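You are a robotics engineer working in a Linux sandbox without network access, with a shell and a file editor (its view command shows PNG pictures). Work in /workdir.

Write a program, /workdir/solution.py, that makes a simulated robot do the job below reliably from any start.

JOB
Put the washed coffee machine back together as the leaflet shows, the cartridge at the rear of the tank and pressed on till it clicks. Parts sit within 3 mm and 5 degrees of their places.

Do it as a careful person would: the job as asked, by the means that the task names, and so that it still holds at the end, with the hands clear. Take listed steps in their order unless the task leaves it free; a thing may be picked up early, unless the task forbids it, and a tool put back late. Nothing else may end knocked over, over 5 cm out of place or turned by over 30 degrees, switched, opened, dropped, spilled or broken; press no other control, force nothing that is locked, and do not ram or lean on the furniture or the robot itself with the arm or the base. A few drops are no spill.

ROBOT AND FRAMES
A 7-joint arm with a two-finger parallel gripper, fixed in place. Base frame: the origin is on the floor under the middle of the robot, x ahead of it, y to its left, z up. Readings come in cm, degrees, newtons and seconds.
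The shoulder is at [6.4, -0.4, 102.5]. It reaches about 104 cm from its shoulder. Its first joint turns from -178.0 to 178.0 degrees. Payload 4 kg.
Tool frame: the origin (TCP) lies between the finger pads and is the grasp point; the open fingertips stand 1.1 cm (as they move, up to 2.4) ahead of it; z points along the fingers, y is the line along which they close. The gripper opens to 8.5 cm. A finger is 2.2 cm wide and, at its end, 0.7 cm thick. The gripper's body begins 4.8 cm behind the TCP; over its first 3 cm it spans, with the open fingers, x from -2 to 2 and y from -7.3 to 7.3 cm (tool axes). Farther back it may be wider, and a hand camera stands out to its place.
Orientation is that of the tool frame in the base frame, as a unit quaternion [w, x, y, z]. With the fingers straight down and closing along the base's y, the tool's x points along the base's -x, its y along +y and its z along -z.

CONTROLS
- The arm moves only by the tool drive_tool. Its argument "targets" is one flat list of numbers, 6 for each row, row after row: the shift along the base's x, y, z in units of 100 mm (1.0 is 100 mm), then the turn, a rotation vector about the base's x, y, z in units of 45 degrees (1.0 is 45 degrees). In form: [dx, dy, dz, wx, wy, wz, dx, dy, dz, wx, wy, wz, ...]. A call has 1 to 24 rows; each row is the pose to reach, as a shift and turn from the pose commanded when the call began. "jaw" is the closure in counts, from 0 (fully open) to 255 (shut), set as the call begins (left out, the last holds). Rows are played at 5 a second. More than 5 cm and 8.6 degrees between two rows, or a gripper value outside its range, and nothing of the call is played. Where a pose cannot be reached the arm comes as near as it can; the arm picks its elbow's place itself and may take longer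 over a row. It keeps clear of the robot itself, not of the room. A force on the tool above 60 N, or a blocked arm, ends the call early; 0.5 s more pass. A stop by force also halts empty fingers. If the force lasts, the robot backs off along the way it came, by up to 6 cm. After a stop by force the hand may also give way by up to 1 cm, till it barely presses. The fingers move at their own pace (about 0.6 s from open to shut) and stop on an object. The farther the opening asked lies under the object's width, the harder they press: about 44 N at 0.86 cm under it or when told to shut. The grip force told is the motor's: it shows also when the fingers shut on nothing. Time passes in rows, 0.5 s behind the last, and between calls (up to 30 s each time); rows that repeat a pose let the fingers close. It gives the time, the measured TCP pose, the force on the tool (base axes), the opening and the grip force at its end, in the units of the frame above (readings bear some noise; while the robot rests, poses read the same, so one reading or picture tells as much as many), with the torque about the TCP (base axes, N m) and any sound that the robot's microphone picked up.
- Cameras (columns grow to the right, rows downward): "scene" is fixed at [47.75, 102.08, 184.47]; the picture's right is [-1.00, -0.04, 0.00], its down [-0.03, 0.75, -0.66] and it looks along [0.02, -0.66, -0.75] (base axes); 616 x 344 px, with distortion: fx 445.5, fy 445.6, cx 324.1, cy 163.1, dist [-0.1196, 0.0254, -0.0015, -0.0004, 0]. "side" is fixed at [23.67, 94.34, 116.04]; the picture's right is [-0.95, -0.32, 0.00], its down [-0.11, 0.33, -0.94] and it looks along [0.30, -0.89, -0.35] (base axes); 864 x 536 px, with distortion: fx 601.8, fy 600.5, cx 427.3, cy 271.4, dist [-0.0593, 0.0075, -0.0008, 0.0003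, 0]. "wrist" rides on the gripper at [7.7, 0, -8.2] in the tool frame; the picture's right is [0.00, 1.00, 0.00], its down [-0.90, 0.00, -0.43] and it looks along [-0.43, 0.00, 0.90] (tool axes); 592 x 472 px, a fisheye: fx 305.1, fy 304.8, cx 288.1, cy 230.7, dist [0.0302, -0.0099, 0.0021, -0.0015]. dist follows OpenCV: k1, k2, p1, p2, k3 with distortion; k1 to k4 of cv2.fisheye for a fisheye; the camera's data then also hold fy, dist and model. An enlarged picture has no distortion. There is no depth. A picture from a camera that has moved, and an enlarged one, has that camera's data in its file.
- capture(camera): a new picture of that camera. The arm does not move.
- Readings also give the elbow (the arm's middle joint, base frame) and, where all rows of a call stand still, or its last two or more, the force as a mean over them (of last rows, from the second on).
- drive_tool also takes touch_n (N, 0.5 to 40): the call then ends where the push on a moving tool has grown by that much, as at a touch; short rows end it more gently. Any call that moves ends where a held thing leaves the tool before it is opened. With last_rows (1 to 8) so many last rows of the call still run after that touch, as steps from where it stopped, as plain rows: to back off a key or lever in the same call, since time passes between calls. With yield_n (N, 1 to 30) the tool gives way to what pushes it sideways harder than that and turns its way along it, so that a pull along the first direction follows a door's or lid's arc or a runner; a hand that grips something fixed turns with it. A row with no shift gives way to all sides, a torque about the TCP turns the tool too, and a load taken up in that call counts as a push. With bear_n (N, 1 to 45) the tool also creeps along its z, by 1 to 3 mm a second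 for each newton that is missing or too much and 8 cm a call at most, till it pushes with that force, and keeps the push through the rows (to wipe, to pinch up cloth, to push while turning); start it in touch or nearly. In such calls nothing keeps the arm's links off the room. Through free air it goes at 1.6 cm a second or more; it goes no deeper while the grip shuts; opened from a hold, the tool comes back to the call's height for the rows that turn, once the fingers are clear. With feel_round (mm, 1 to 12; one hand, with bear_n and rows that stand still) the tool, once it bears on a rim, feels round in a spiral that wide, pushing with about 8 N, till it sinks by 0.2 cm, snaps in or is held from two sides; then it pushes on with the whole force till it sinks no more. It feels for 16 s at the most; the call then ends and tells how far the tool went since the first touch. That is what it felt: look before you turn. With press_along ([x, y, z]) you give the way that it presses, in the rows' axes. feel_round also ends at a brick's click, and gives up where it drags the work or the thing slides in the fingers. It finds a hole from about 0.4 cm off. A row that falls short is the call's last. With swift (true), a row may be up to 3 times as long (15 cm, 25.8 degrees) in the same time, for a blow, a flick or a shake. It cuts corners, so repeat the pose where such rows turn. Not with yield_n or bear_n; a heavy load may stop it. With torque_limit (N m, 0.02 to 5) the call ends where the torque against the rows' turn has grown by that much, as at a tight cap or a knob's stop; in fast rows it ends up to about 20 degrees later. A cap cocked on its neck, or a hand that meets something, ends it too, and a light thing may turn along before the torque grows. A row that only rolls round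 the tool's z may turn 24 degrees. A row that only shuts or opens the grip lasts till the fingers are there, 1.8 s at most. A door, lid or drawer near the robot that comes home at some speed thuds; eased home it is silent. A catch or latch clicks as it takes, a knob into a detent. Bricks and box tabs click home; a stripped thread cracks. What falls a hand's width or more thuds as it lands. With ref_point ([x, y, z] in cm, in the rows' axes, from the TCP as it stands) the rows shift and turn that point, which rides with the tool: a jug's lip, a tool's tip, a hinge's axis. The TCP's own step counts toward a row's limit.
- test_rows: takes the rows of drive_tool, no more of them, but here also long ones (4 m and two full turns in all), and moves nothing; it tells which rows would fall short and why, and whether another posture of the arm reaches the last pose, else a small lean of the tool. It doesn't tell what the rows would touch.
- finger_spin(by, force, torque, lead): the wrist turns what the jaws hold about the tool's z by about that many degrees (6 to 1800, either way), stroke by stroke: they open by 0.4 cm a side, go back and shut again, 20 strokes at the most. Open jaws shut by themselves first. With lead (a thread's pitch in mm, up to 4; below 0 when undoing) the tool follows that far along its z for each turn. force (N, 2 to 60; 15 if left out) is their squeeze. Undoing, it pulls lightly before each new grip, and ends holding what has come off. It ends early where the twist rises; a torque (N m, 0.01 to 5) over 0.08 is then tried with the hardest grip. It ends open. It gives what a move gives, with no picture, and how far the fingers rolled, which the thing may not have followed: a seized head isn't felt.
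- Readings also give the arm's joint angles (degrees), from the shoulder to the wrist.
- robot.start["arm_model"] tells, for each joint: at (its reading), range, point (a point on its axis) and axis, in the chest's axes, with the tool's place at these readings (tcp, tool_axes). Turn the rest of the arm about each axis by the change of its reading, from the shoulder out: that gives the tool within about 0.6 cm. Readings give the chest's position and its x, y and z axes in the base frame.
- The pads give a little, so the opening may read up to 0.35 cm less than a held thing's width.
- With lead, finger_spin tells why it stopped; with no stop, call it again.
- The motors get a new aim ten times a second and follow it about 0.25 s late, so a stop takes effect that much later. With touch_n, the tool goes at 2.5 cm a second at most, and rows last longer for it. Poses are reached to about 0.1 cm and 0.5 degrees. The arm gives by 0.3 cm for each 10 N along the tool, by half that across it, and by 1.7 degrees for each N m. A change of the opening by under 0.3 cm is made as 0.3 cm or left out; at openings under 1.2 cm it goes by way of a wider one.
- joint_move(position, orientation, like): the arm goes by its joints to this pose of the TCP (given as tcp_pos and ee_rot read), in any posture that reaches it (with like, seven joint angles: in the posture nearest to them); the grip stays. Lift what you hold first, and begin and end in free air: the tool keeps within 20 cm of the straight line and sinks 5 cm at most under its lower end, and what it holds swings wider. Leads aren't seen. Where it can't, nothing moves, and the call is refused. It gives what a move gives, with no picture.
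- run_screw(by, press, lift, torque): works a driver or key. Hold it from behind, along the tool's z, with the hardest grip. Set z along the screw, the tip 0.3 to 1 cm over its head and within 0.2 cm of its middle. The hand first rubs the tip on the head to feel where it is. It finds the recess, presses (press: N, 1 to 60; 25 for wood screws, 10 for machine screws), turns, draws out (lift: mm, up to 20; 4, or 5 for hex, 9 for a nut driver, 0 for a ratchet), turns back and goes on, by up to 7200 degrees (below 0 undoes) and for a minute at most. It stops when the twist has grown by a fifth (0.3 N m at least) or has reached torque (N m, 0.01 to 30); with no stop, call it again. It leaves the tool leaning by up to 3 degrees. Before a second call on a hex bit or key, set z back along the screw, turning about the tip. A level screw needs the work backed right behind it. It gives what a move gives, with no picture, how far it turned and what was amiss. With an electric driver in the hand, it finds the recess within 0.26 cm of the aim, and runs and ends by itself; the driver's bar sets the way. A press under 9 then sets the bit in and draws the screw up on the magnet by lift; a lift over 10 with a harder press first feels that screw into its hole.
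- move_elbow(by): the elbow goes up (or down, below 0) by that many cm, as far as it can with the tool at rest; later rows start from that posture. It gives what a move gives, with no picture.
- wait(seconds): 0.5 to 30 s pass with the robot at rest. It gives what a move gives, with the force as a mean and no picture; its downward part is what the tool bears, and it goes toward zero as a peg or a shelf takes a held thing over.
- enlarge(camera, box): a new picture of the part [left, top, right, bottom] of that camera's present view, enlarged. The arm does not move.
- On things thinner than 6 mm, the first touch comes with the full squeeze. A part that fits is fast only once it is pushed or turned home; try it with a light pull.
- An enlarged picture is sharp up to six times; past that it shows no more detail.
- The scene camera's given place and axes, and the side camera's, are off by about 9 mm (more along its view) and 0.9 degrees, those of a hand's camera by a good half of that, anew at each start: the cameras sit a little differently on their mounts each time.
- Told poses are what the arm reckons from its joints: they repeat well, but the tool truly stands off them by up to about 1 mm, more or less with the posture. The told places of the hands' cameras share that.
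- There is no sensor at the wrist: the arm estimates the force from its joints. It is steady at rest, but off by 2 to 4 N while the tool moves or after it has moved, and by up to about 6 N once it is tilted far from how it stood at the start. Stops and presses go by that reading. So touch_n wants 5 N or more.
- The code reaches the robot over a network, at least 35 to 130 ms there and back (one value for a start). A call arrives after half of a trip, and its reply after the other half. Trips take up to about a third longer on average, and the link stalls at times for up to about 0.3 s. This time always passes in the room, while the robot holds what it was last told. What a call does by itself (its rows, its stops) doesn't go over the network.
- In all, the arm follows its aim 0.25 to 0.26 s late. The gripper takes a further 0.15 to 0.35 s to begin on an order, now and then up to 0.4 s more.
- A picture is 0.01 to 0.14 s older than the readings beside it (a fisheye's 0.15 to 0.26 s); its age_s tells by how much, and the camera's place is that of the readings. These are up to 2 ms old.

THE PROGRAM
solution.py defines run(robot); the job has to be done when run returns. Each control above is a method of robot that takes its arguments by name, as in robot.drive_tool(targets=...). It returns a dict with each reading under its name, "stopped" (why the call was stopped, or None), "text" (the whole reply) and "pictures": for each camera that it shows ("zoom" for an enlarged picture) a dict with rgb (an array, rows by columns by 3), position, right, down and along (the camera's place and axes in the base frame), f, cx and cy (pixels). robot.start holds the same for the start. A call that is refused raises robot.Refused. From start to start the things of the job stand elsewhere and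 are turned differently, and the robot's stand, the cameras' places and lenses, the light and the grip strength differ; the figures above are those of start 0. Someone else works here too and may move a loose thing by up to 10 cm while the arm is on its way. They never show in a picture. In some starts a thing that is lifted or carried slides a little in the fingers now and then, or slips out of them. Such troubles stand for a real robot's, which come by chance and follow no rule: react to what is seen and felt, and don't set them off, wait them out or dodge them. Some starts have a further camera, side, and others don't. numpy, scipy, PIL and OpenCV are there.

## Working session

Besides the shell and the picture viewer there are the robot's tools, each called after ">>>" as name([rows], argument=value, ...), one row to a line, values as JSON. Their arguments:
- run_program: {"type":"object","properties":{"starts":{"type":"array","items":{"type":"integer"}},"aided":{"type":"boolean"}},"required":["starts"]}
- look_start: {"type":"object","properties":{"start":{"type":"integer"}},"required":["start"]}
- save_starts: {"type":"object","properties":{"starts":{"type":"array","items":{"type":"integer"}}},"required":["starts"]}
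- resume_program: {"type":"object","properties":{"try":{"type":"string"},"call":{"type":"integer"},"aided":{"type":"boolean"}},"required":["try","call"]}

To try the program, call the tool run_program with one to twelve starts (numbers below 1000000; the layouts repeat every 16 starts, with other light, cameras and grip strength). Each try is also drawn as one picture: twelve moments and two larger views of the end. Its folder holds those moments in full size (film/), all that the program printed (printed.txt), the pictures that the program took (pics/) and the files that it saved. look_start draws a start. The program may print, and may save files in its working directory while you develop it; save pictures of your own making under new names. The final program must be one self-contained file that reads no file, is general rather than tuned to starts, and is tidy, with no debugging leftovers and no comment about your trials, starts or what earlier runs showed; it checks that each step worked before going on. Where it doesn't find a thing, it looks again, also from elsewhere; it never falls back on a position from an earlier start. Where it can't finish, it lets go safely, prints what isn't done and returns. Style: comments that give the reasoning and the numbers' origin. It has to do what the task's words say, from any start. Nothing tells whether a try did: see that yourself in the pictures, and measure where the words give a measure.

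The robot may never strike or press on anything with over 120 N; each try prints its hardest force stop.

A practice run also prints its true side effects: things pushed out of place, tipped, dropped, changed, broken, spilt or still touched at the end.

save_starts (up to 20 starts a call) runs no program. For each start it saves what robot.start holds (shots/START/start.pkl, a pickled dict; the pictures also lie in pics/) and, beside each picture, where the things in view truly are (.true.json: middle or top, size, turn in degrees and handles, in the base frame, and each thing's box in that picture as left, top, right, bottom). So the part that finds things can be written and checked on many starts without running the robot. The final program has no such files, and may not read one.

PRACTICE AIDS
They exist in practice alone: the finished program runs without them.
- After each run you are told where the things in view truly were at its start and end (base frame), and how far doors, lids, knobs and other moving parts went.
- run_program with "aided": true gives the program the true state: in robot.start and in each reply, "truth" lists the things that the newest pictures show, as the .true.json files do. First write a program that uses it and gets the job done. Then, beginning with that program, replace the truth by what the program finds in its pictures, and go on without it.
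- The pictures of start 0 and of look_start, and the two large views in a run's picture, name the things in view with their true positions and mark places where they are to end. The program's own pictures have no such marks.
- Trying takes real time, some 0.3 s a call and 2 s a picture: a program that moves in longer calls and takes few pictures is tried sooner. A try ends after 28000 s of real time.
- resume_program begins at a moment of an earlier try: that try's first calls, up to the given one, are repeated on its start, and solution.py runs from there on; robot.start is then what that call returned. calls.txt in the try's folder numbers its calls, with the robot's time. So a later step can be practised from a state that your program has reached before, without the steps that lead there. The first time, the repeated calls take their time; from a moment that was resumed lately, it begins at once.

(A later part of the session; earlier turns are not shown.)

View /workdir/tmp/a.png

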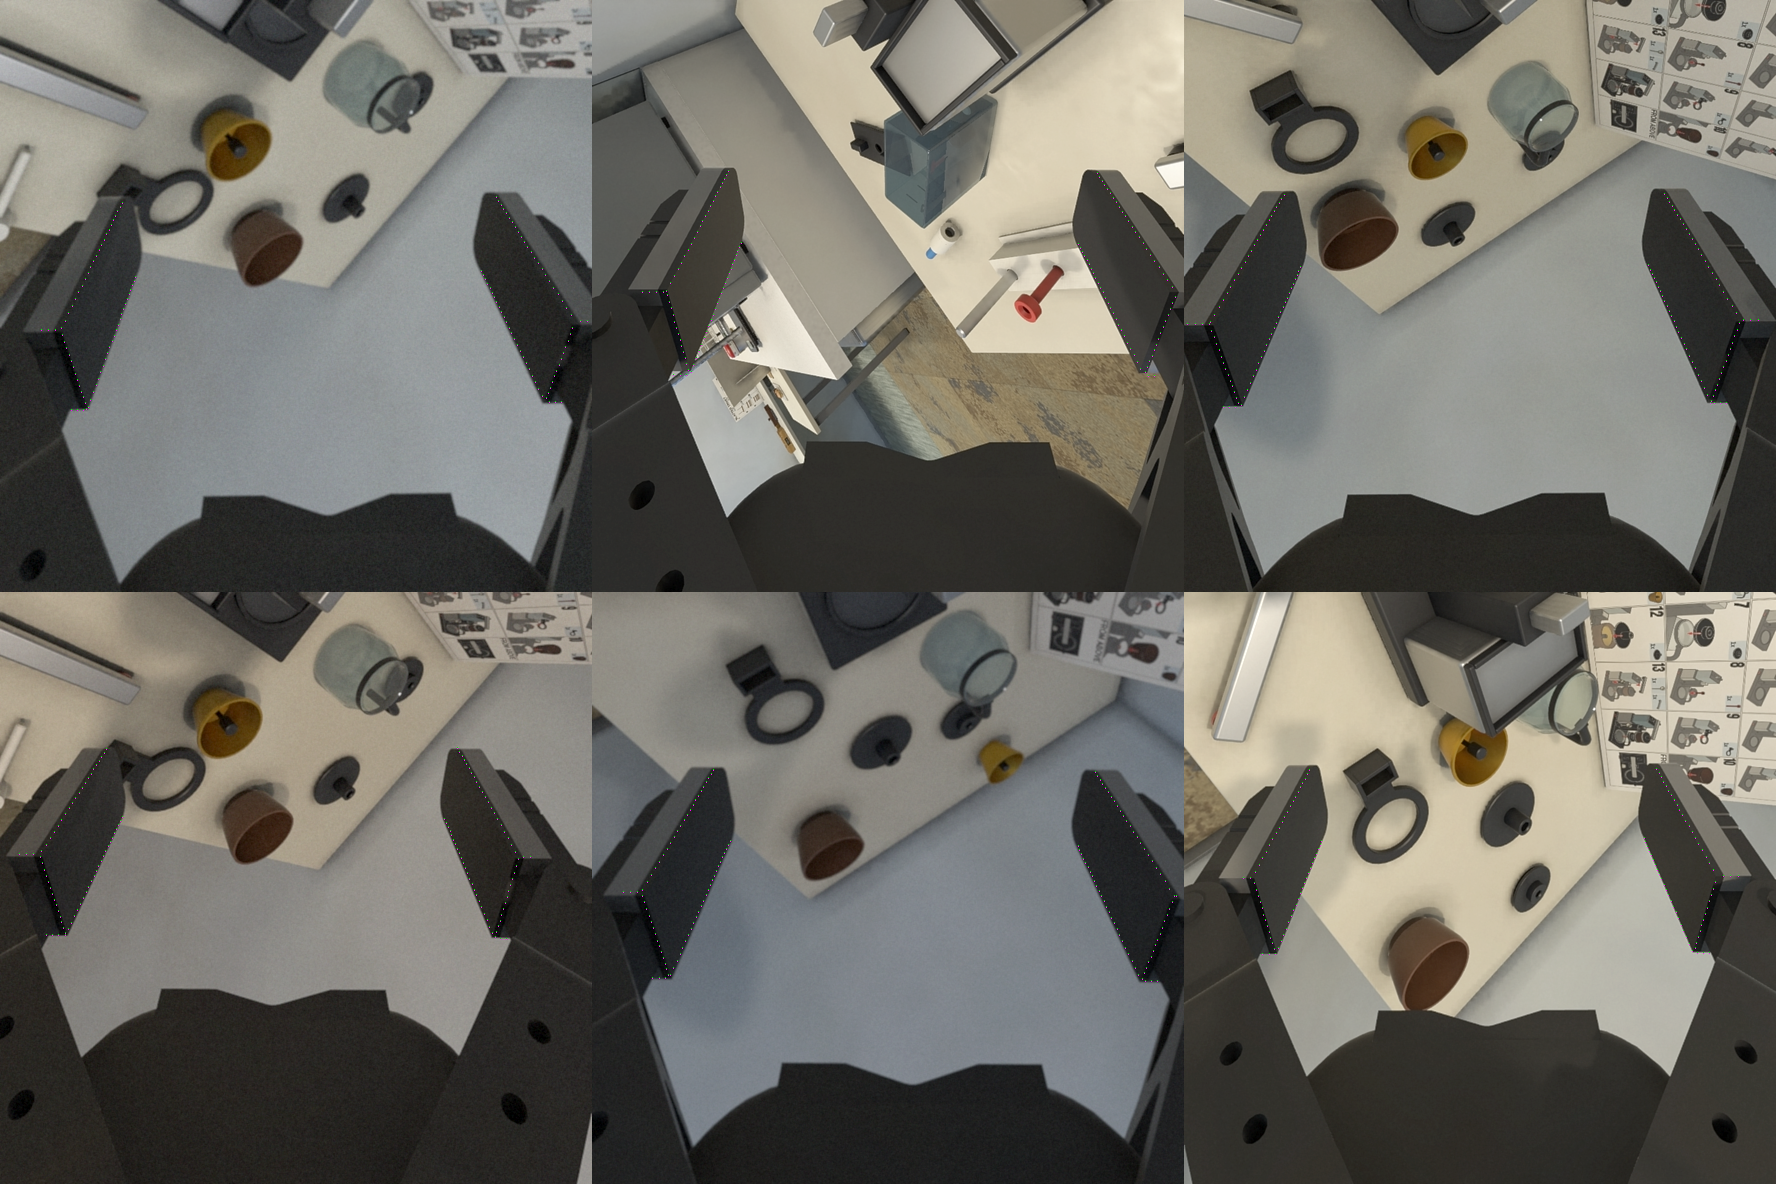

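```bash
cd /workdir && cat src/d_arm.py src/e_scene.py
```

```text
from c_vision import *


# ----------------------------------------------------------------------------------------
# The arm.
# ----------------------------------------------------------------------------------------
class Trouble(Exception):
    """A step didn't go as it should; the message says what was seen or felt."""


class Missing(Trouble):
    """A thing can't be found, so that trying again is of no use."""


class NoGrip(Trouble):
    """The hand can't get at a part as it lies, or can't bring it where it is to go."""


# Shoulder to elbow, elbow to wrist and wrist to TCP, from the robot's arm model.
UPPER_ARM, FOREARM, HAND = 42.08, 31.43, 30.95
# The wrist is kept 0.9 cm short of the stretched arm and 2 cm short of the folded one.
FARTHEST, NEAREST = 72.6, 26.5
# A row may take 5 cm and 8.6 degrees; a call 24 rows.
ROW_CM, ROW_DEGREES, ROWS = 4.0, 7.0, 24
FINGERS_DOWN = turn(X, 180)


def line(a, b, count=20):
    """Poses along the straight way from a to b."""
    spin = rotvec(b @ inv(a))
    return np.array([shift(a[:3, 3] + u * (b - a)[:3, 3]) @ twist(np.r_[0, 0, 0, u * spin]) @ shift(-a[:3, 3]) @ a
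                     for u in np.linspace(0, 1, count)])


def paced(way, pace=ROW_CM):
    """Rows along a way of closely spaced poses. It starts and ends with a half step, so that
    corners aren't cut and a held part isn't jerked."""
    turns = Rotation.from_matrix(way[:, :3, :3])
    lengths = np.maximum(np.linalg.norm(np.diff(way[:, :3, 3], axis=0), axis=1) / pace,
                         np.degrees((turns[1:] * turns[:-1].inv()).magnitude()) / ROW_DEGREES) + 1e-6
    gone = np.r_[0, np.cumsum(lengths)]
    count = int(np.ceil(gone[-1]))
    marks = np.r_[(np.arange(count) + 0.5) / count, 1] * gone[-1]
    rows = np.tile(np.eye(4), (len(marks), 1, 1))
    rows[:, :3, :3] = Slerp(gone, turns)(marks).as_matrix()
    rows[:, :3, 3] = np.column_stack([np.interp(marks, gone, way[:, k, 3]) for k in range(3)])
    return rows


def elbow_up(wrist):
    """For wrist points, from the shoulder: the elbow, the forearm's direction and the elbow's axis."""
    span = np.linalg.norm(wrist, axis=-1, keepdims=True)
    out = wrist / span
    side = unit(np.cross(Z, out))
    ahead = (UPPER_ARM ** 2 - FOREARM ** 2 + span ** 2) / (2 * span)
    elbow = ahead * out + np.sqrt(np.maximum(UPPER_ARM ** 2 - ahead ** 2, 0)) * np.cross(out, side)
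    return elbow, unit(wrist - elbow), side


class Arm:
    """Moves the robot and keeps its latest readings."""

    def __init__(self, robot):
        self.robot = robot
        model, self.chest = robot.start['arm_model'], np.array(robot.start['chest position'])
        self.joints = list(zip(self.chest + model['point'], unit(model['axis']), model['at']))
        self.first_pose = frame(self.chest + model['tcp'], *model['tool_axes'])
        self.shoulder = self.chest + [*model['point'][0][:2], model['point'][1][2]]
        self.clicks = 0
        self.note(robot.start)

    def note(self, reply):
        w, x, y, z = reply['ee_rot']
        self.pose = frame(reply['tcp_pos'], *Rotation.from_quat([x, y, z, w]).as_matrix().T)
        self.opening = float(np.clip(reply['gripper_width'], 0, FULL_OPENING))
        self.force = np.array(reply.get('mean force', reply['contact_force']), float)
        self.angles, self.stopped = np.array(reply['joint angles']), reply['stopped']
        self.clicks += any(word in str(reply.get('heard')) for word in ('snap', 'click'))

    # ------------------------------------------------------------------ reach
    def wrist(self, poses):
        return poses[..., :3, 3] - HAND * poses[..., :3, 2] - self.shoulder

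    def posture(self, poses, like=0.0):
        """Tool poses as the arm has them with its elbow up: the wrist's bearing, radius and height
        from the shoulder, and its roll, bend and spin (the last three joints). The arm's limits
        are plain bounds on these, so it can follow any straight line between two postures. Of
        the wrist's two ways to bend, it is the one whose roll is nearer to `like`."""
        x, z, wrist = poses[..., :3, 0], poses[..., :3, 2], self.wrist(poses)
        _, fore, side = elbow_up(wrist)
        hinge = unit(np.cross(fore, z))
        usual = side * np.cos(np.radians(like)) + np.cross(side, fore) * np.sin(np.radians(like))
        hinge = hinge * np.where(np.sum(hinge * usual, -1, keepdims=True) < 0, -1, 1)

        def angle(a, b, c):
            return np.degrees(np.arctan2(np.sum(a * b, -1), np.sum(a * c, -1)))

        return np.stack([angle(wrist, Y, X), np.linalg.norm(wrist[..., :2], axis=-1), wrist[..., 2],
                         angle(hinge, np.cross(side, fore), side), angle(z, np.cross(hinge, fore), fore),
                         angle(x, hinge, np.cross(z, hinge))], -1)

    def pose_of(self, posture):
        bearing, radius, height, roll, bend, spin = posture
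        wrist = radius * radial(bearing) + height * Z
        _, fore, side = elbow_up(wrist)
        hinge = apply(turn(fore, -roll), side)
        z = apply(turn(hinge, bend), fore)
        x = apply(turn(z, -spin), np.cross(z, hinge))
        return frame(self.shoulder + wrist + HAND * z, x, np.cross(z, x), z)

    def angles_for(self, pose, like=0.0):
        """The joint angles of a pose's posture."""
        bearing, _, _, roll, bend, spin = self.posture(pose, like)
        elbow, fore, _ = elbow_up(self.wrist(pose))
        return np.array([bearing, heading((elbow[2], elbow @ radial(bearing))), 0, angle_between(elbow, fore), roll, bend, spin])

    def forward(self, angles):
        """The tool's poses for rows of joint angles."""
        poses = np.eye(4)
        for (point, axis, at), column in zip(self.joints, angles.T):
            poses = poses @ shift(point) @ np.array([turn(axis, angle - at) for angle in column]) @ shift(-point)
        return poses @ self.first_pose

    def strain(self, poses):
        """What each tool pose costs the arm: 0 if it is easy, infinite if it is out of reach. The
        limits leave room, as the arm moves its elbow and that changes the wrist's angles."""
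        _, radius, height, roll, bend, spin = np.moveaxis(self.posture(poses), -1, 0)
        span = np.hypot(radius, height)
        out = np.linalg.norm(poses[..., :2, 3] - self.shoulder[:2], axis=-1)
        cost = 0
        for value, easy, limit in ((span, 67, FARTHEST), (span, 34, NEAREST), (bend, 100, 114), (bend, -25, -90),
                                   (np.abs(bend), 28, 14), (np.abs(roll), 50, 115), (np.abs(spin), 100, 155),
                                   (out, 28, 20), (radius, 28, 20)):
            share = np.maximum((value - easy) / (limit - easy), 0)
            cost = cost + np.where(share > 1, np.inf, 1.5 * share ** 2)
        return cost

    def rise(self, pose, by, plumb=False):
        """A way up from a pose. It draws in as far as the wrist needs to reach or, if `plumb`, leans the
        hand over the TCP for that. It leans out where the wrist would bend too far. Where the wrist would
        come straight, at which the arm swings its elbow round, it is kept as it is; the hand then swings
        up by half as much again."""
        if by <= 0:
            return pose[None]
        first = self.posture(pose)
        for stiff in (False, True):
            way = []
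            for height in np.linspace(0, by / 1.5 if stiff else by, 8)[1:]:
                up = shift(0, 0, height) @ pose
                _, radius, level = self.posture(up)[:3]
                limits = np.sqrt(np.maximum(np.array([NEAREST + 1, FARTHEST - 0.2]) ** 2 - level ** 2, 20 ** 2))
                inward = self.wrist(up) * [1, 1, 0] * (np.clip(radius, *limits) / radius - 1)
                lean = plumb * np.degrees(np.cross(inward, up[:3, 2]) / HAND)
                up = shift(self.shoulder + self.wrist(up) + inward) @ twist(np.r_[0, 0, 0, lean]) @ shift(
                    -up[:3, 3]) @ up @ shift(0, 0, HAND)
                way.append(np.minimum(self.posture(up, first[3]), [999, 999, 999, 999, 114, 999]))
            way = np.array(way)
            if stiff:
                way[:, 3:] = first[3:]
            if (np.min(way[:, 4] * np.sign(first[4])) > min(abs(first[4]), 24) - 1
                    and np.abs(way[:, 3] - first[3]).max() < 45 and np.abs(way[:, 5]).max() < 160):
                break
        return np.array([pose] + [self.pose_of(posture) for posture in way])

    # ------------------------------------------------------------------ moves
    def drive(self, **arguments):
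        try:
            self.note(self.robot.drive_tool(**arguments))
        except self.robot.Refused as refusal:
            raise Trouble(f'a move was refused: {refusal}')

    def play(self, poses, **options):
        """Drives through the poses; tells whether it got to the last. Each call's rows count from
        the measured pose, which takes out what the arm sags under a load."""
        poses = list(poses)
        while poses:
            rows = np.array([np.r_[pose[:3, 3] - self.pose[:3, 3], rotvec(pose @ inv(self.pose))]
                             for pose in poses[:ROWS]])
            # Far round, rotation vectors lie farther apart than the turns they stand for.
            too_far = np.linalg.norm(np.diff(rows[:, 3:], axis=0), axis=1) > 8.3
            count = 1 + np.argmax(too_far) if too_far.any() else len(rows)
            targets = (rows[:count] / np.repeat([10, 45], 3)).ravel().tolist()
            self.drive(targets=targets, **options)
            miss = inv(poses[count - 1]) @ self.pose
            if self.stopped or np.linalg.norm(miss[:3, 3]) > 0.8 or np.linalg.norm(rotvec(miss)) > 1.3:
                return False
            poses = poses[count:]
        return True

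    def glide(self, pose, pace=2.0, **options):
        """Goes straight to a pose nearby and comes to rest there."""
        return self.play([*paced(line(self.pose, pose, 2), pace), pose], **options)

    def open_to(self, opening):
        """Sets the fingers and stands still till they are there (1.4 s, with their delay)."""
        jaw = int(round(255 * np.clip(1 - opening / FULL_OPENING, 0, 1)))
        self.drive(targets=[0.0] * 6 * 5, jaw=jaw)

    def bear(self, force, **options):
        """Presses straight down with that force for 1.6 s."""
        self.drive(targets=[0.0] * 6 * 8, bear_n=force, press_along=[0, 0, -1], **options)

    def swing(self, angles, pose):
        """Goes by the joints, through rows of angles, to the pose that they end at. This is what
        keeps the elbow up. It is split up till joints that turn evenly keep within about a
        centimetre of that way, and so near each chord that the robot needs no detour."""
        way = self.forward(angles)
        ends = way[[0, -1], :3, 3]
        aside = np.linalg.norm(way[:, :3, 3] - np.linspace(*ends, len(way)), axis=1).max()
        even = self.forward(np.linspace(*angles[[0, -1]], len(way)))
        bent = np.linalg.norm((even - way)[:, :3] * [8, 8, 8, 1], axis=(1, 2)).max() > 1.2
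        if len(way) > 4 and (bent or aside > 14 or way[:, 2, 3].min() < ends[:, 2].min() - 3):
            half = len(way) // 2
            return self.swing(angles[:half + 1], way[half]) and self.swing(angles[half:], pose)
        try:
            self.note(self.robot.joint_move(position=pose[:3, 3].tolist(), like=angles[-1].tolist(),
                                            orientation=np.roll(Rotation.from_matrix(pose[:3, :3]).as_quat(), 1).tolist()))
        except self.robot.Refused:
            return self.play(paced(np.array([self.pose, *way[1:-1], pose])))
        return not self.stopped
from d_arm import *


# ----------------------------------------------------------------------------------------
# Where things are, and ways between them.
# ----------------------------------------------------------------------------------------
def placed(poses, balls):
    """Balls given in a frame, for each of that frame's poses."""
    centres = balls[..., :3] @ np.swapaxes(poses[..., :3, :3], -1, -2) + poses[..., None, :3, 3]
    return np.concatenate([centres, np.broadcast_to(balls[..., 3:], (*centres.shape[:-1], 1))], -1)


def gaps_to(model, pose, balls, most):
    """How far each ball is from a thing; no more is told than `most`."""
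    gaps = np.full(balls.shape[:-1], float(most))
    local = apply(inv(pose), balls[..., :3])
    outside = np.abs(local - model.middle) - model.half
    near = np.maximum(np.maximum(outside[..., 0], outside[..., 1]), outside[..., 2]) - balls[..., 3] < most
    gaps[near] = np.minimum(model.distance(local[near]) - balls[..., 3][near], most)
    return gaps


class Scene:
    """The table and the poses of the things on it. A part in the hand is not among them.
    `bases` tells for parts in the machine or the block which of the two they are in.
    `perched` names parts that lie anyhow on other things, and `failed` holds tool poses at which
    something went wrong."""

    def __init__(self, table):
        self.table, self.poses, self.bases, self.perched, self.failed = table, {}, {}, set(), []

    @property
    def height(self):
        return self.table[2, 3]

    def group(self, name):
        """A thing and the parts that are in it."""
        return [name] + [part for part, base in self.bases.items() if base == name]

    def bodies(self, names=None, without=()):
        return [(PARTS[name].model, self.poses[name]) for name in (self.poses if names is None else names)
                if name not in without]

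    def move(self, name, motion):
        for part in self.group(name):
            self.poses[part] = motion @ self.poses[part]

    def remove(self, name):
        self.bases.pop(name, None)
        self.perched.discard(name)
        return self.poses.pop(name, None)

    def too_low(self, balls, least):
        """How much each set of balls lacks to be over the height `least`, and over all things within
        10 cm: so far each may have been moved since it was seen. The leaflet stands out of the way."""
        safe = np.full(balls.shape[:-1], least)
        for model, pose in self.bodies(without=['leaflet']):
            top = apply(pose, model.points)[:, 2].max() + 1
            if top > least:
                level = balls[..., :3] * [1, 1, 0] + apply(pose, model.middle) * Z
                outside = np.maximum(np.abs(apply(inv(pose), level) - model.middle) - model.half, 0)
                safe = np.where(np.linalg.norm(outside, axis=-1) < 10 + balls[..., 3], np.maximum(safe, top), safe)
        return np.max(safe - balls @ [0, 0, 1, -1], -1, initial=0)

    def clearance(self, balls, without=(), most=3.0, table_spare=0.0):
        """The least gap of each set of balls to the table, the room and the things. Walls and a
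        counter stand just past the table's ends and back."""
        if not balls.size:
            return np.zeros(balls.shape[:-2])
        x, y, z = np.moveaxis(apply(inv(self.table), balls[..., :3]), -1, 0)
        room = np.minimum(TABLE_HALF[0] - np.abs(x), TABLE_HALF[1] - y) - balls[..., 3]
        gaps = np.minimum(room, (z - balls[..., 3]) * (1 + table_spare))
        flat = balls.reshape(-1, 4)
        low, high = (flat[:, :3] - flat[:, 3:]).min(0), (flat[:, :3] + flat[:, 3:]).max(0)
        for model, pose in self.bodies(without=without):
            middle = apply(pose, model.middle)
            if np.linalg.norm(middle - np.clip(middle, low, high)) < model.reach + most:
                gaps = np.minimum(gaps, gaps_to(model, pose, balls, most))
        return np.minimum(gaps.min(-1), most)


def shunning(poses, failed):
    """An added cost for tool poses within 2 cm and 15 degrees of ones that led to trouble."""
    return sum(2.0 * ((np.linalg.norm(poses[:, :3, 3] - pose[:3, 3], axis=1) < 2)
                      & (np.sum(poses[:, :3, :3] * pose[:3, :3], (1, 2)) > 1 + 2 * np.cos(np.radians(15))))
               for pose in failed)


def arm_balls(arm, poses, balls):
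    """The hand's balls at each pose, and the forearm's, which may pass low over the machine."""
    wrist = arm.wrist(poses)[..., None, :]
    forearm = arm.shoulder + wrist + np.array([[0.2], [0.4], [0.6]]) * (elbow_up(wrist)[0] - wrist)
    forearm = np.concatenate([forearm, np.full((*forearm.shape[:-1], 1), 5.0)], -1)
    return np.concatenate([placed(poses, balls), forearm], -2)


def swing_angles(arm, scene, first, last, kind):
    """Rows of joint angles from first to last, or None if the arm can't go that way. Joints that
    turn evenly take the hand round an 'arc'. 'straight' keeps the TCP on the chord of that;
    'round' is for a hand that swings out too far near an end of the table, and does it over the middle."""
    between = (first + last) / 2
    if kind == 'round':
        between[0] = heading(scene.table[:3, 3] - arm.shoulder)
    angles = np.concatenate([np.linspace(first, between, 21), np.linspace(between, last, 21)[1:]])
    if kind == 'straight':
        poses = arm.forward(angles)
        poses[:, :3, 3] = np.linspace(*poses[[0, -1], :3, 3], len(poses))
        for row in range(1, len(poses) - 1):
            angles[row] = arm.angles_for(poses[row], angles[row - 1, 4])
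        span = np.linalg.norm(arm.wrist(poses), axis=1)
        if (np.abs(np.diff(angles, axis=0)).max() > 15 or np.any(np.abs(angles[:, 4:]) > (130, 116, 170))
                or span.max() > FARTHEST + 0.4 or span.min() < NEAREST):
            return None
    return angles


def route(arm, scene, goal, hands, least, may_rise=True, carrying=False, in_stages=False):
    """A way up, joint angles that swing over, and a way down to a pose. `hands` are the hand's
    balls as its fingers move, which they do before it goes down. It is the lowest route that keeps
    2.5 cm from everything, or as near to that as its ends allow, and that over a distance is
    nowhere too low. `in_stages` it may be only the first stretch of a lower route, with no way
    down. None if no route is free."""
    ends, held = np.array([arm.pose, goal]), [hands[0], hands[0], np.concatenate(hands), hands[-1]]
    lowest = [np.min(placed(pose, balls) @ [0, 0, 1, -1]) for pose, balls in zip(ends, held[1:])]
    lowest[0] = lowest[0] if may_rise else np.inf
    near = np.linalg.norm((goal - arm.pose)[:2, 3]) < 6 and np.linalg.norm(rotvec(goal @ inv(arm.pose))) < 30
    heights = [0] * bool(near) + list(np.arange(least + 1.5, scene.height + 52, 3))
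    kinds = [('straight', False, 0)] * bool(carrying) + [
        (kind, plumb, worse + 0.2 * bool(carrying)) for kind, plumb, worse in (('arc', False, 0), ('arc', True, 0.3), ('round', False, 0.5))]
    best, stage = (-np.inf, None, 0), None
    for (kind, plumb, worse), height in itertools.product(kinds, heights):
        if best[0] > -0.15 - worse:
            break
        up, down = (arm.rise(pose, height - low if height - low > 0.7 else 0, plumb) for pose, low in zip(ends, lowest))
        angles = swing_angles(arm, scene, arm.angles if len(up) == 1 else arm.angles_for(up[-1], arm.angles[4]),
                              arm.angles_for(down[-1], arm.posture(goal)[3]), kind)
        if angles is None:
            continue
        over = arm.forward(angles)
        legs = [np.concatenate([leg[:1], paced(leg, 2.0)]) if len(leg) > 1 else leg for leg in (up, over, down[-1:], down[::-1])]
        around = [arm_balls(arm, leg, balls) for leg, balls in zip(legs, held)]
        gaps = np.concatenate([scene.clearance(leg) for leg in around])
        gone = np.linalg.norm(np.concatenate(legs)[:, None, :3, 3] - ends[:, :3, 3], axis=-1)
        spare = gaps - np.minimum(2.5, np.min(gaps[[0, -1]] + 0.1 * gone, 1))
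        if not near:
            spare[len(legs[0]):-len(legs[3])] -= 0.1 * np.concatenate([scene.too_low(leg, least) for leg in around[1:3]])
        if gaps.min() > min(0.3, gaps[0], gaps[-1]) - 0.1 and spare.min() - worse > best[0] + 0.02:
            best = (spare.min() - worse, (up, angles, down[::-1]), height)
        last_free = np.argmax(spare < -0.1) - 1 - len(legs[0])
        if in_stages and kind == 'straight' and not stage and 0 < last_free < len(legs[1]):
            end = legs[1][last_free]
            if np.linalg.norm((end - up[-1])[:2, 3]) > 6 and np.isfinite(arm.strain(end)):
                stage = ((up, angles[:1 + np.linalg.norm(over - end, axis=(1, 2)).argmin()], None), height)
    return stage[0] if stage and stage[1] < best[2] - 4 else best[1]


@functools.lru_cache(maxsize=None)
def sight_frames():
    """Frames whose z looks down at the origin, up to 50 degrees off the vertical, rolled all round."""
    return np.array([turn(radial(side), slant) @ turn(Z, roll) @ FINGERS_DOWN
                     for slant in range(0, 51, 10) for side in range(0, 360 if slant else 1, 30)
                     for roll in range(0, 360, 20)])


def viewpoints(arm, scene, camera, target, distance, balls):
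    """Tool poses that put the target 14 degrees above the middle of the wrist picture, clear of
    the fingers, with their costs and their lines of sight."""
    sights = sight_frames()
    poses = shift(target) @ sights @ shift(0, 0, -distance) @ turn(X, -14) @ inv(camera.on_tool)
    cost = arm.strain(poses) + np.abs(arm.posture(poses)[:, 5]) / 200 + shunning(poses, scene.failed)
    fit_for_it = np.isfinite(cost)
    poses, cost, sights = poses[fit_for_it], cost[fit_for_it], sights[fit_for_it]
    clear = scene.clearance(arm_balls(arm, poses, balls), most=4) >= 4
    return poses[clear], cost[clear], sights[clear, :3, 2]
```

```bash
cd /workdir && sed -n 1,58p src/a_geometry.py; sed -n 140,200p src/b_parts.py; cat src/f_plan.py
```

```text
import collections
import contextlib
import copy
import functools
import itertools

import numpy as np
import cv2
from numpy.linalg import inv
from scipy.ndimage import gaussian_filter1d, maximum_filter
from scipy.spatial import ConvexHull
from scipy.spatial.transform import Rotation, Slerp

# ----------------------------------------------------------------------------------------
# Poses: 4 x 4 matrices, lengths in cm, angles in degrees.
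# ----------------------------------------------------------------------------------------
X, Y, Z = np.eye(3)


def unit(v):
    v = np.asarray(v, float)
    return v / np.maximum(np.linalg.norm(v, axis=-1, keepdims=True), 1e-12)


def wrap(angle):
    return (angle + 180.0) % 360.0 - 180.0


def shift(*v):
    T = np.eye(4)
    T[:3, 3] = v[0] if len(v) == 1 else v
    return T


def turn(axis, angle):
    """Rotation about a unit axis through the origin (Rodrigues' formula)."""
    x, y, z = axis
    K = np.array([[0, -z, y], [z, 0, -x], [-y, x, 0]], float)
    a = np.radians(angle)
    T = np.eye(4)
    T[:3, :3] += np.sin(a) * K + (1 - np.cos(a)) * K @ K
    return T


def twist(v):
    """The pose given by a shift (first three numbers) and a rotation vector (last three)."""
    angle = np.linalg.norm(v[3:])
    T = turn(np.asarray(v[3:]) / angle, angle) if angle > 1e-12 else np.eye(4)
    T[:3, 3] = v[:3]
    return T


def rotvec(T):
    return Rotation.from_matrix(T[:3, :3]).as_rotvec(degrees=True)


def frame(origin, x, y, z):
    T = shift(origin)
        loose=True,
        sites=[Site((0, 0, 8.3), Y, 2.2), Site((0, 0, 5.2), Y, 0.98, 0.5)]),
    'bracket': Part(
        [*walls(0.74, 1.55, (0, 2.78), 0.37, 'dark'), Box((1.1, 4.5), 1.57, (0, 0.79), 'dark'),
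         Lathe([(3.11, 0), (4.3, 0), (4.3, 0.79), (3.23, 0.79), (3.11, 0.67)], 'dark', shift(8, 0, 0))],
        downs=(-Z, (0.18, 0, 1), (-0.3, 1, 0), (-0.3, -1, 0)), seat=(-3, 0, 14), depth=3.0,
        sites=[Site((0, 0, 2.1), Y, 3.84), Site((0, 0, 2.1), X, 2.22, 0.5), Site((2.6, 0, 0.55), Y, 3.14, 1.5)]
        + [Site((8, 0, 0.55) + 3.7 * radial(a), radial(a), 1.3, 3.0) for a in range(-135, 136, 45)]
        + [Site((8, 0, 0.4) + 3.7 * radial(a), Z, 0.79, 3.0) for a in (-90, 0, 90)]),
    # The bracket sags by a degree on its post, so what it carries sits 0.13 cm low.
    'basket': Part(
        [Lathe([(0, 0), (2.79, 0), (3.02, 1.42), (3.73, 1.42), (4.51, 6), (4.21, 6), (3.46, 1.7),
                (2.7, 1.7), (2.7, 0.41), (0, 0.41)], 'brown')],
        downs=(-Z, Z, (1, 0, -0.17)), turns=0, seat=(5, 0, 13.27), carrier='bracket', depth=1.6,
        # Flat pads on the curved wall stand 0.15 cm wider than it is thick.
        sites=[Site((4.2, 0, 5.5), (0.986, 0, -0.168), 0.45), Site((0, 0, 0.8), Y, 5.85, 2.0)]),
    'mesh': Part(
        [Lathe([(0, 0), (2.2, 0), (3.54, 4.31), (3.7, 4.31), (3.7, 4.61), (3.45, 4.61), (2.1, 0.22),
                (0, 0.22)], 'gold'),
         rod(0.29, 0.2, 3.1, 'dark'), rod(0.7, 3.02, 4.72, 'dark', 0.1)],
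        downs=(-Z, Z, (1, 0, -0.35)), turns=0, seat=(5, 0, 13.67), carrier='basket', depth=5.7, rim=1.3,
        play=(0.2, 1, 0), loose=True,
        sites=[Site((0, 0, 4.3), Y, 1.4), Site((0, 0, 4.46), Y, 7.4, 2.0),
               Site((3.35, 0, 4.2), (0.955, 0, -0.297), 0.5, 3.0), Site((0, 0, 0.4), Y, 5.0, 3.0)]),
    # It leans with the basket, so it is set 0.1 cm back: that brings its knob under the outlet's nozzle.
    'basket lid': Part(
        [Lathe([(0.7, 0), (3.9, 0), (3.9, 0.59), (4.6, 0.59), (4.6, 0.8), (1.18, 0.88), (1.18, 3.7),
                (0.83, 3.7), (0.7, 3.57)], 'dark')],
        downs=(-Z, (0.64, 0, 0.77), Z), turns=0, seat=(4.9, 0, 18.68), depth=0.7, rim=0.6, play=(0.3, 1, 0),
        sites=[Site((0, 0, 3.1), Y, 2.36), Site((3.6, 0, 0.4), Z, 0.8, 3.0), Site((0, 0, 0), Y, 7.8, 3.0)]),
    # The scoop stands on the tip of its handle with the bowl open to the front.
    'scoop': Part(
        [rod(0.4, 0, 6.56, 'white', 0.1), Lathe([(0, -0.9), (1.1, -0.9), (1.6, 0.9), (0, 0.9)], 'white', BOWL)],
        downs=(-Y, Y, (1, 0.28, -0.16), (-1, 0.28, -0.16), -Z), steady=2, seat=(-2.2, -5.2, 2.65), depth=3.0,
        fall=2.0, play=(0.06, 3, 8),
        sites=[Site((0, 0, 8.75), Y, 1.8)]
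        + [Site((0, 0, z), across, 0.8, 0.5 + (z < 3), 0.25) for z in (1.0, 2.0, 3.0, 3.8, 4.6) for across in (X, Y)]
        + [Site((0, 0, 4.4), radial(a), 0.8, 1.2, 0.25) for a in range(0, 180, 15)]),
    'outlet arm': Part(
        [Box((-1.1, 14.6), 1.1, (1.18, 2.4), 'steel', 0.32), ring(0.65, 1.07, 0, 1.18, 'dark'),
         Lathe([(0, 0), (0.52, 0), (0.52, 0.57), (1.06, 0.57), (1.06, 1.18), (0, 1.18)], 'red', shift(NOZZLE))],
        downs=(-Z, Z, Y, -Y), seat=(-8.5, 0, 21.9), carrier='pipe', guide='basket lid', depth=1.3, mark='red',
        loose=True,
        sites=[Site((x, 0, 2.0), Y, 2.2, abs(x - 6.75) / 6) for x in (2.5, 6.75, 11)]
        + [Site((6.75, 0, 1.79), Z, 1.22, 1.0), Site((0, 0, 0.4), X, 2.14, 2.0)]
        + [Site((x, 0, 1.4), Y, 2.2, 2.0) for x in (2.5, 11)]),
}
# These two stand on feet and a prop that their models leave out.
PARTS['machine'].rests = PARTS['leaflet'].rests = [np.eye(4)]

# The leaflet's steps. Its last picture shows both the scoop and the outlet arm.
ORDER = ['tank', 'cartridge', 'pipe', 'tank lid', 'jug', 'jug lid', 'tube', 'bracket', 'basket', 'mesh',
         'basket lid', 'scoop', 'outlet arm']

# The table's top is 120 x 70 cm. Its frame lies in the middle of the top, y away from the robot.
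TABLE_HALF = np.array([60.0, 35.0])
TABLE_HEIGHT = 74.0
TABLE_TOP = Model([Box(*TABLE_HALF, (-0.01, 0))])


# ----------------------------------------------------------------------------------------
from e_scene import *


# ----------------------------------------------------------------------------------------
# Choosing grips. A part has to be held in a way that suits both where it lies and where it is
# to go. Where there is none, it is set down on the way and taken again.
# ----------------------------------------------------------------------------------------
# The open fingers stand this far off each side of a part: three times the camera's usual error.
# Where room is short, as in the machine, less has to do.
GAP, TIGHT_GAP = 0.5, 0.3
# The hand comes in along its fingers from this far, where the camera sees past their tips.
APPROACH = 6.0
# How far the fingertips pass a site, how far it is off the pads' middle line, and the cost of that.
BITES = [(2.0, 0, 0), (1.3, 0, 0.1), (0.8, 0, 0.3), (0.5, 0, 0.7),
         (0.8, 0.5, 0.7), (0.8, -0.5, 0.7), (0.45, 0.6, 1.3), (0.45, -0.6, 1.3), (0.35, 0.8, 2.0), (0.35, -0.8, 2.0)]
# Setting a part down and taking it again costs as much as a poor grip.
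REGRIP = 3.0
# Where the wrist camera sits and the way that it looks, in the tool's frame.
EYE, SIGHT = np.array([7.7, 0, -8.2]), np.array([-0.43, 0, 0.9])


def opened(width, gap=GAP):
    return min(round(width + 2 * gap, 1), FULL_OPENING)


def hands(openings):
    """The hand's balls for each of these openings."""
    return np.array([hand_balls(round(float(opening), 1)) for opening in openings])


@functools.lru_cache(maxsize=None)
def grips(name):
    """All the ways to hold a part: tool poses in its frame, their widths and their costs."""
    part, found = PARTS[name], []
    for site in part.sites:
        z = unit(np.cross(site.across, np.cross(-Z if abs(site.across[2]) < 0.9 else X, site.across)))
        poses, costs = zip(*[(frame(site.point, np.cross(y, z), y, z) @ turn(Y, lean)
                              @ shift(side, 0, bite - fingertip(site.width)), site.cost + cost)
                             for y in (site.across, -site.across) for lean in range(0, 360, 10)
                             for bite, side, cost in BITES])
        poses, costs = np.array(poses), np.array(costs)
        # Nothing but the pads may touch the part, neither on the way in nor while they shut.
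        for opening, back in [(site.width + 0.4, 0)] + [(opened(site.width), back) for back in (0, 1.5, 3, APPROACH)]:
            balls = placed(shift(0, 0, site.headroom) @ poses @ shift(0, 0, -back), hand_balls(round(opening, 1)))
            free = gaps_to(part.model, np.eye(4), balls, 0.3).min(-1) > (0.25 if back else 0.1)
            poses, costs = poses[free], costs[free]
        found.append((poses, np.full(len(poses), site.width), costs))
    return [np.concatenate(column) for column in zip(*found)]


class Station:
    """A place for a part, in its `base` or on the table; it comes in straight down by `depth`.
    `cost` holds what each grip (a column) costs there in each way that the hand may stand (a
    row). At first that is `extra` and the strain on the arm; `check` adds the nearness of other things.
    With `tilts`, a choice of poses at that place, the part is left there to fall over."""

    def __init__(self, planner, pose, base=None, depth=0.0, extra=0.0, tilts=None):
        self.planner, self.pose, self.base, self.depth, self.tilts = planner, pose, base, depth, tilts
        self.approach, self.gap = (APPROACH / 2, TIGHT_GAP) if base == 'machine' else (APPROACH, planner.gap)
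        if base == 'block' and planner.name == 'scoop':
            # Its bowl, 2.4 cm wider than its handle, has to slide down between the fingers.
            self.gap += 1.2
        falls = np.arange(0, planner.part.fall + 0.1, 0.5) if base else [0]
        likenesses = planner.part.likenesses()
        if planner.name == 'pipe' and not base:
            # Its ends are alike, so where it lies either may become its top.
            likenesses = [*likenesses, *(shift(2 * planner.part.model.middle) @ turn(X, 180) @ likenesses)]
        self.ways = [(shift(0, 0, fall) @ pose @ tilt @ likeness, roll, fall) for tilt in tilts or [np.eye(4)]
                     for likeness in likenesses for roll in planner.rolls for fall in falls]
        self.seated = np.array([fall == 0 for _, _, fall in self.ways])
        tools = np.array([self.tool(way, slice(None)) for way in range(len(self.ways))])
        _, _, up = np.moveaxis(tools[..., 2, :3], -1, 0)
        tips = tools[..., 2, 3] + up * fingertip(planner.widths) - 1.1 * np.abs(tools[..., 2, 0])
        likely = (up < 0.1) & (tips > planner.scene.height + 0.1)
        tools, arm = tools[likely], planner.arm
        self.cost = np.full(likely.shape, np.inf, np.float32)
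        # An upright hand sees and feels best, and a camera that looks up can't line a part up with its holder.
        blind = np.maximum(angle_between(tools[:, :3, :3] @ SIGHT, -Z) - 65, 0) * bool(base)
        self.cost[likely] = (np.max([arm.strain(poses) for poses in (tools, *self.ends(tools))], 0) + (blind / 15) ** 2
                             + (angle_between(tools[:, :3, 2], -Z) / 60) ** 2 + shunning(tools, planner.scene.failed))
        self.cost += np.array([[(roll / 6) ** 2 + 0.7 * fall + extra] for _, roll, fall in self.ways])
        self.checked = ~np.isfinite(self.cost).any(0)

    def tool(self, way, grip):
        pose, roll, _ = self.ways[way]
        return pose @ self.planner.grips[grip] @ shift(0, 0, 1.5) @ turn(X, roll) @ shift(0, 0, -1.5)

    def ends(self, tools):
        """Where the hand is, clear of the station, without the part and with it."""
        return tools @ shift(0, 0, -self.approach), shift(0, 0, self.depth + 1.2) @ tools

    def check(self, chosen):
        planner = self.planner
        ways, columns = np.nonzero(np.isfinite(self.cost[:, chosen]))
        columns = chosen[columns]
        tools = np.array([self.tool(way, grip) for way, grip in zip(ways, columns)])
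        shut, wide = hands(planner.widths[columns]), hands(opened(w, self.gap) for w in planner.widths[columns])
        back, above = self.ends(tools)
        gaps = np.full(len(tools), 1.5)
        for poses, balls in ((tools, wide), (tools, shut), (tools @ shift(0, 0, -2), wide), (back, wide),
                             (shift(0, 0, self.depth / 2) @ tools, shut), (above, shut)):
            free = gaps > 0.2
            # The table is flat and its height is known well, so the hand may go nearer to it.
            gaps[free] = np.minimum(gaps[free], planner.scene.clearance(
                arm_balls(planner.arm, poses[free], balls[free]), [planner.name], 1.5, table_spare=0.6))
        # A part that slides the last of the way must not land on the hand.
        falling = ~self.seated[ways]
        if falling.any():
            after = np.array([inv(pose) @ shift(0, 0, fall) for pose, _, fall in self.ways])[ways[falling]] @ tools[falling]
            room = np.min([gaps_to(planner.part.model, np.eye(4), placed(after @ shift(0, 0, -out), wide[falling]), 1).min(-1)
                           for out in (0, 1.5, 3)], 0)
            gaps[falling] *= room > 0.15
        self.cost[ways, columns] += np.where(gaps > 0.2, 2 * (1 - gaps / 1.5) ** 2, np.inf)
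        if self.base and len(ways):
            # The camera should see the part as it waits over its holder; its line of sight is a row of balls.
            middle = apply(self.pose, planner.part.model.middle) + (self.depth + 1.2) * Z
            sight = np.linspace(placed(above, np.array([[*EYE, 0.3]]))[:, 0], [*middle, 0.3], 30, axis=1)
            self.cost[ways, columns] += 2.5 * (planner.scene.clearance(sight, [planner.name], 0.5) < 0)
        self.checked[chosen] = True


class Planner:
    """Finds the cheapest way to get a part to its seat, from where it lies or, with `held` (the
    tool's pose in its frame, and the width), from the hand."""

    def __init__(self, arm, scene, name, held=None):
        self.arm, self.scene, self.name, self.part, self.held = arm, scene, name, PARTS[name], held
        self.grips, self.widths, self.costs = grips(name)
        self.block = scene.poses.get('block')
        if held:
            self.grips, self.widths, self.costs = (
                np.concatenate([[own], rest]) for own, rest in zip((*held, 0), grips(name)))

    def next_step(self, seat, to_seat=True):
        """The station that the hand goes to next, the part's pose and the tool's there, and the
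        grip's width. Without `to_seat` the part is set down on the way in any case."""
        for self.total, self.path in self.plans(seat, to_seat):
            if self.path:
                station, grip = self.path[0]
                way = np.where(station.seated | bool(self.held), station.cost[:, grip], np.inf).argmin()
                if not station.base:
                    station.pose = station.ways[way][0]
                return station, station.ways[way][0], station.tool(way, grip), self.widths[grip], self.grips[grip]
        raise NoGrip(f'no grip gets the {self.name} to its place')

    def plans(self, seat, to_seat):
        """The best plan by ever more daring means; its steps are None where there is none."""
        # Rolling the hand about its x gains reach, but the part has to tip as it is taken or let go.
        for self.gap, self.rolls in ((GAP, [0]), (TIGHT_GAP, [0, -2, 2]), (GAP, [0, -4, 4, -8, 8, -14, 14])):
            start = None if self.held else self.present()
            goal = Station(self, seat, 'machine', self.part.depth)
            best = self.cheapest(start, goal, []) if to_seat else (np.inf, None)
            if best[0] > 2.5 * REGRIP:
                best = min(best, self.cheapest(start, goal, self.stopovers(), to_seat), key=lambda plan: plan[0])
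            yield best
        # A part that has fallen over may be beyond that. It is then set down on an edge, as nearly
        # the right way up as the hand can bring it, and falls the rest of the way.
        part, self.rolls = self.part, [0]
        down = -part.rests[0][2, :3] @ part.likenesses()[:, :3, :3]
        fallen = 180 if self.held else angle_between(down @ start.pose[:3, :3].T, -Z).min()
        for spot, _, _ in sorted(self.free_spots(), key=lambda place: -place[1])[:1]:
            for tilt in np.arange(15, fallen - 10, 15):
                tilts = [part.grounded(turn(Z, yaw) @ part.rests[0] @ turn(radial(side), tilt))
                         for yaw in range(0, 360, 45) for side in (range(0, 360, 45) if part.turns else [90])]
                yield self.cheapest(start, Station(self, shift(spot), tilts=tilts), [])

    def present(self):
        base = self.scene.bases.get(self.name)
        return Station(self, self.scene.poses[self.name], base, {'machine': self.part.depth, 'block': BLOCK_DEPTH}.get(base, 0))

    def free_spots(self):
        """The four best free places on the table in easy reach, each with the room that there is round
        it and what it is worse by than the first."""
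        scene, part = self.scene, self.part
        x, y = np.meshgrid(np.arange(-46, 47, 2.0), np.arange(-28, 15, 2.0))
        spots = apply(scene.table, np.column_stack([x.ravel(), y.ravel(), np.ones(x.size)]))
        radius = np.linalg.norm(spots[:, :2] - self.arm.shoulder[:2], axis=1)
        room = np.full(len(spots), 14.0)
        for model, pose in scene.bodies(without=[self.name]):
            room = np.minimum(room, gaps_to(model, pose, np.column_stack([spots, 0 * radius]), 14))
        # The longer a part is carried, the likelier it is to slip on the way.
        here = scene.poses.get(self.name, self.arm.pose)
        carried = sum(np.linalg.norm(spots[:, :2] - pose[:2, 3], axis=1) for pose in (here, scene.poses['machine']))
        # If it slips near the table's front edge, it may roll over that.
        inland = np.minimum(y.ravel() + TABLE_HALF[1], 18)
        merit = np.where(room > np.linalg.norm(part.model.half[:2]) + 2.5,
                         np.minimum(room, 10) + inland / 2 - np.abs(radius - 50) / 3 - carried / 6, -np.inf)
        found, most = [], merit.max()
        while len(found) < 4 and np.isfinite(merit.max()):
            best = merit.argmax()
            found.append((spots[best] - Z, room[best], (most - merit[best]) / 4))
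            merit[np.linalg.norm(spots - spots[best], axis=1) < 12] = -np.inf
        return found

    def stopovers(self):
        """The part's steady rests on the free spots, and the hole in the block that suits it."""
        scene, part, stations = self.scene, self.part, []
        for (spot, room, worse), rest in itertools.product(self.free_spots(), part.rests[:part.steady]):
            turns = part.turns if abs(rest[2, 2]) > 0.99 else 1
            if room > np.abs(apply(rest, part.model.points)[:, :2]).max() + 2.5:
                stations += [Station(self, shift(spot) @ turn(Z, yaw) @ rest, extra=worse)
                             for yaw in (np.arange(0, 360 / turns, 45) if turns else [0])]
        if self.name in BLOCK_HOLES and 'block' in scene.poses:
            stations += [Station(self, scene.poses['block'] @ BLOCK_HOLES[self.name] @ turn(Z, yaw), 'block', BLOCK_DEPTH)
                         for yaw in (range(0, 360, 30) if part.turns else [0])]
        return stations

    def cheapest(self, start, goal, stopovers, to_seat=True):
        """The cost and the (station, grip) steps of the best plan with up to two stopovers. Plans
        are made on what is known, and what they rely on is then checked, till one holds."""
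        stations = [goal, *stopovers] + [start] * (not self.held)
        first = np.where(np.arange(len(self.grips)) == 0, 0, np.inf)

        def rows(station):
            # Unchecked grips are expected to cost a little more, or all would be checked in turn.
            return np.array([station.cost.min(0), station.cost[station.seated].min(0)]) + 0.7 * ~station.checked

        put, take = table = np.stack([rows(station) for station in stations], 1)
        between = slice(1, 1 + len(stopovers))
        while True:
            # onward[n][s, g]: the cost from bringing the part to station s in grip g, with n stopovers left.
            onward = []
            left = np.r_[0, np.full(len(stopovers), np.inf)]
            for _ in range(3):
                onward.append(put[:len(left)] + self.costs + left[:, None])
                left[1:] = REGRIP + (take[between] + onward[-1].min(0)).min(1)
            if not to_seat:
                onward[-1][0] = np.inf
            path, through = [], []
            here, taking = start, (first if self.held else take[-1])
            total = np.min(taking + onward[-1].min(0))
            if not np.isfinite(total):
                return np.inf, None
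            for ahead in onward[::-1]:
                costs = taking + ahead
                index, grip = np.unravel_index(costs.argmin(), costs.shape)
                for station in filter(None, (here, stations[index])):
                    path.append((station, grip))
                    through.append(costs[index])
                here, taking = stations[index], take[index]
                if here is goal:
                    break
            if all(station.checked[grip] for station, grip in path):
                return total, path
            for (station, grip), costs in zip(path, through):
                if not station.checked[grip]:
                    order = np.argsort(costs)
                    station.check(order[~station.checked[order] & np.isfinite(costs[order])][:16])
                    table[:, stations.index(station)] = rows(station)
```

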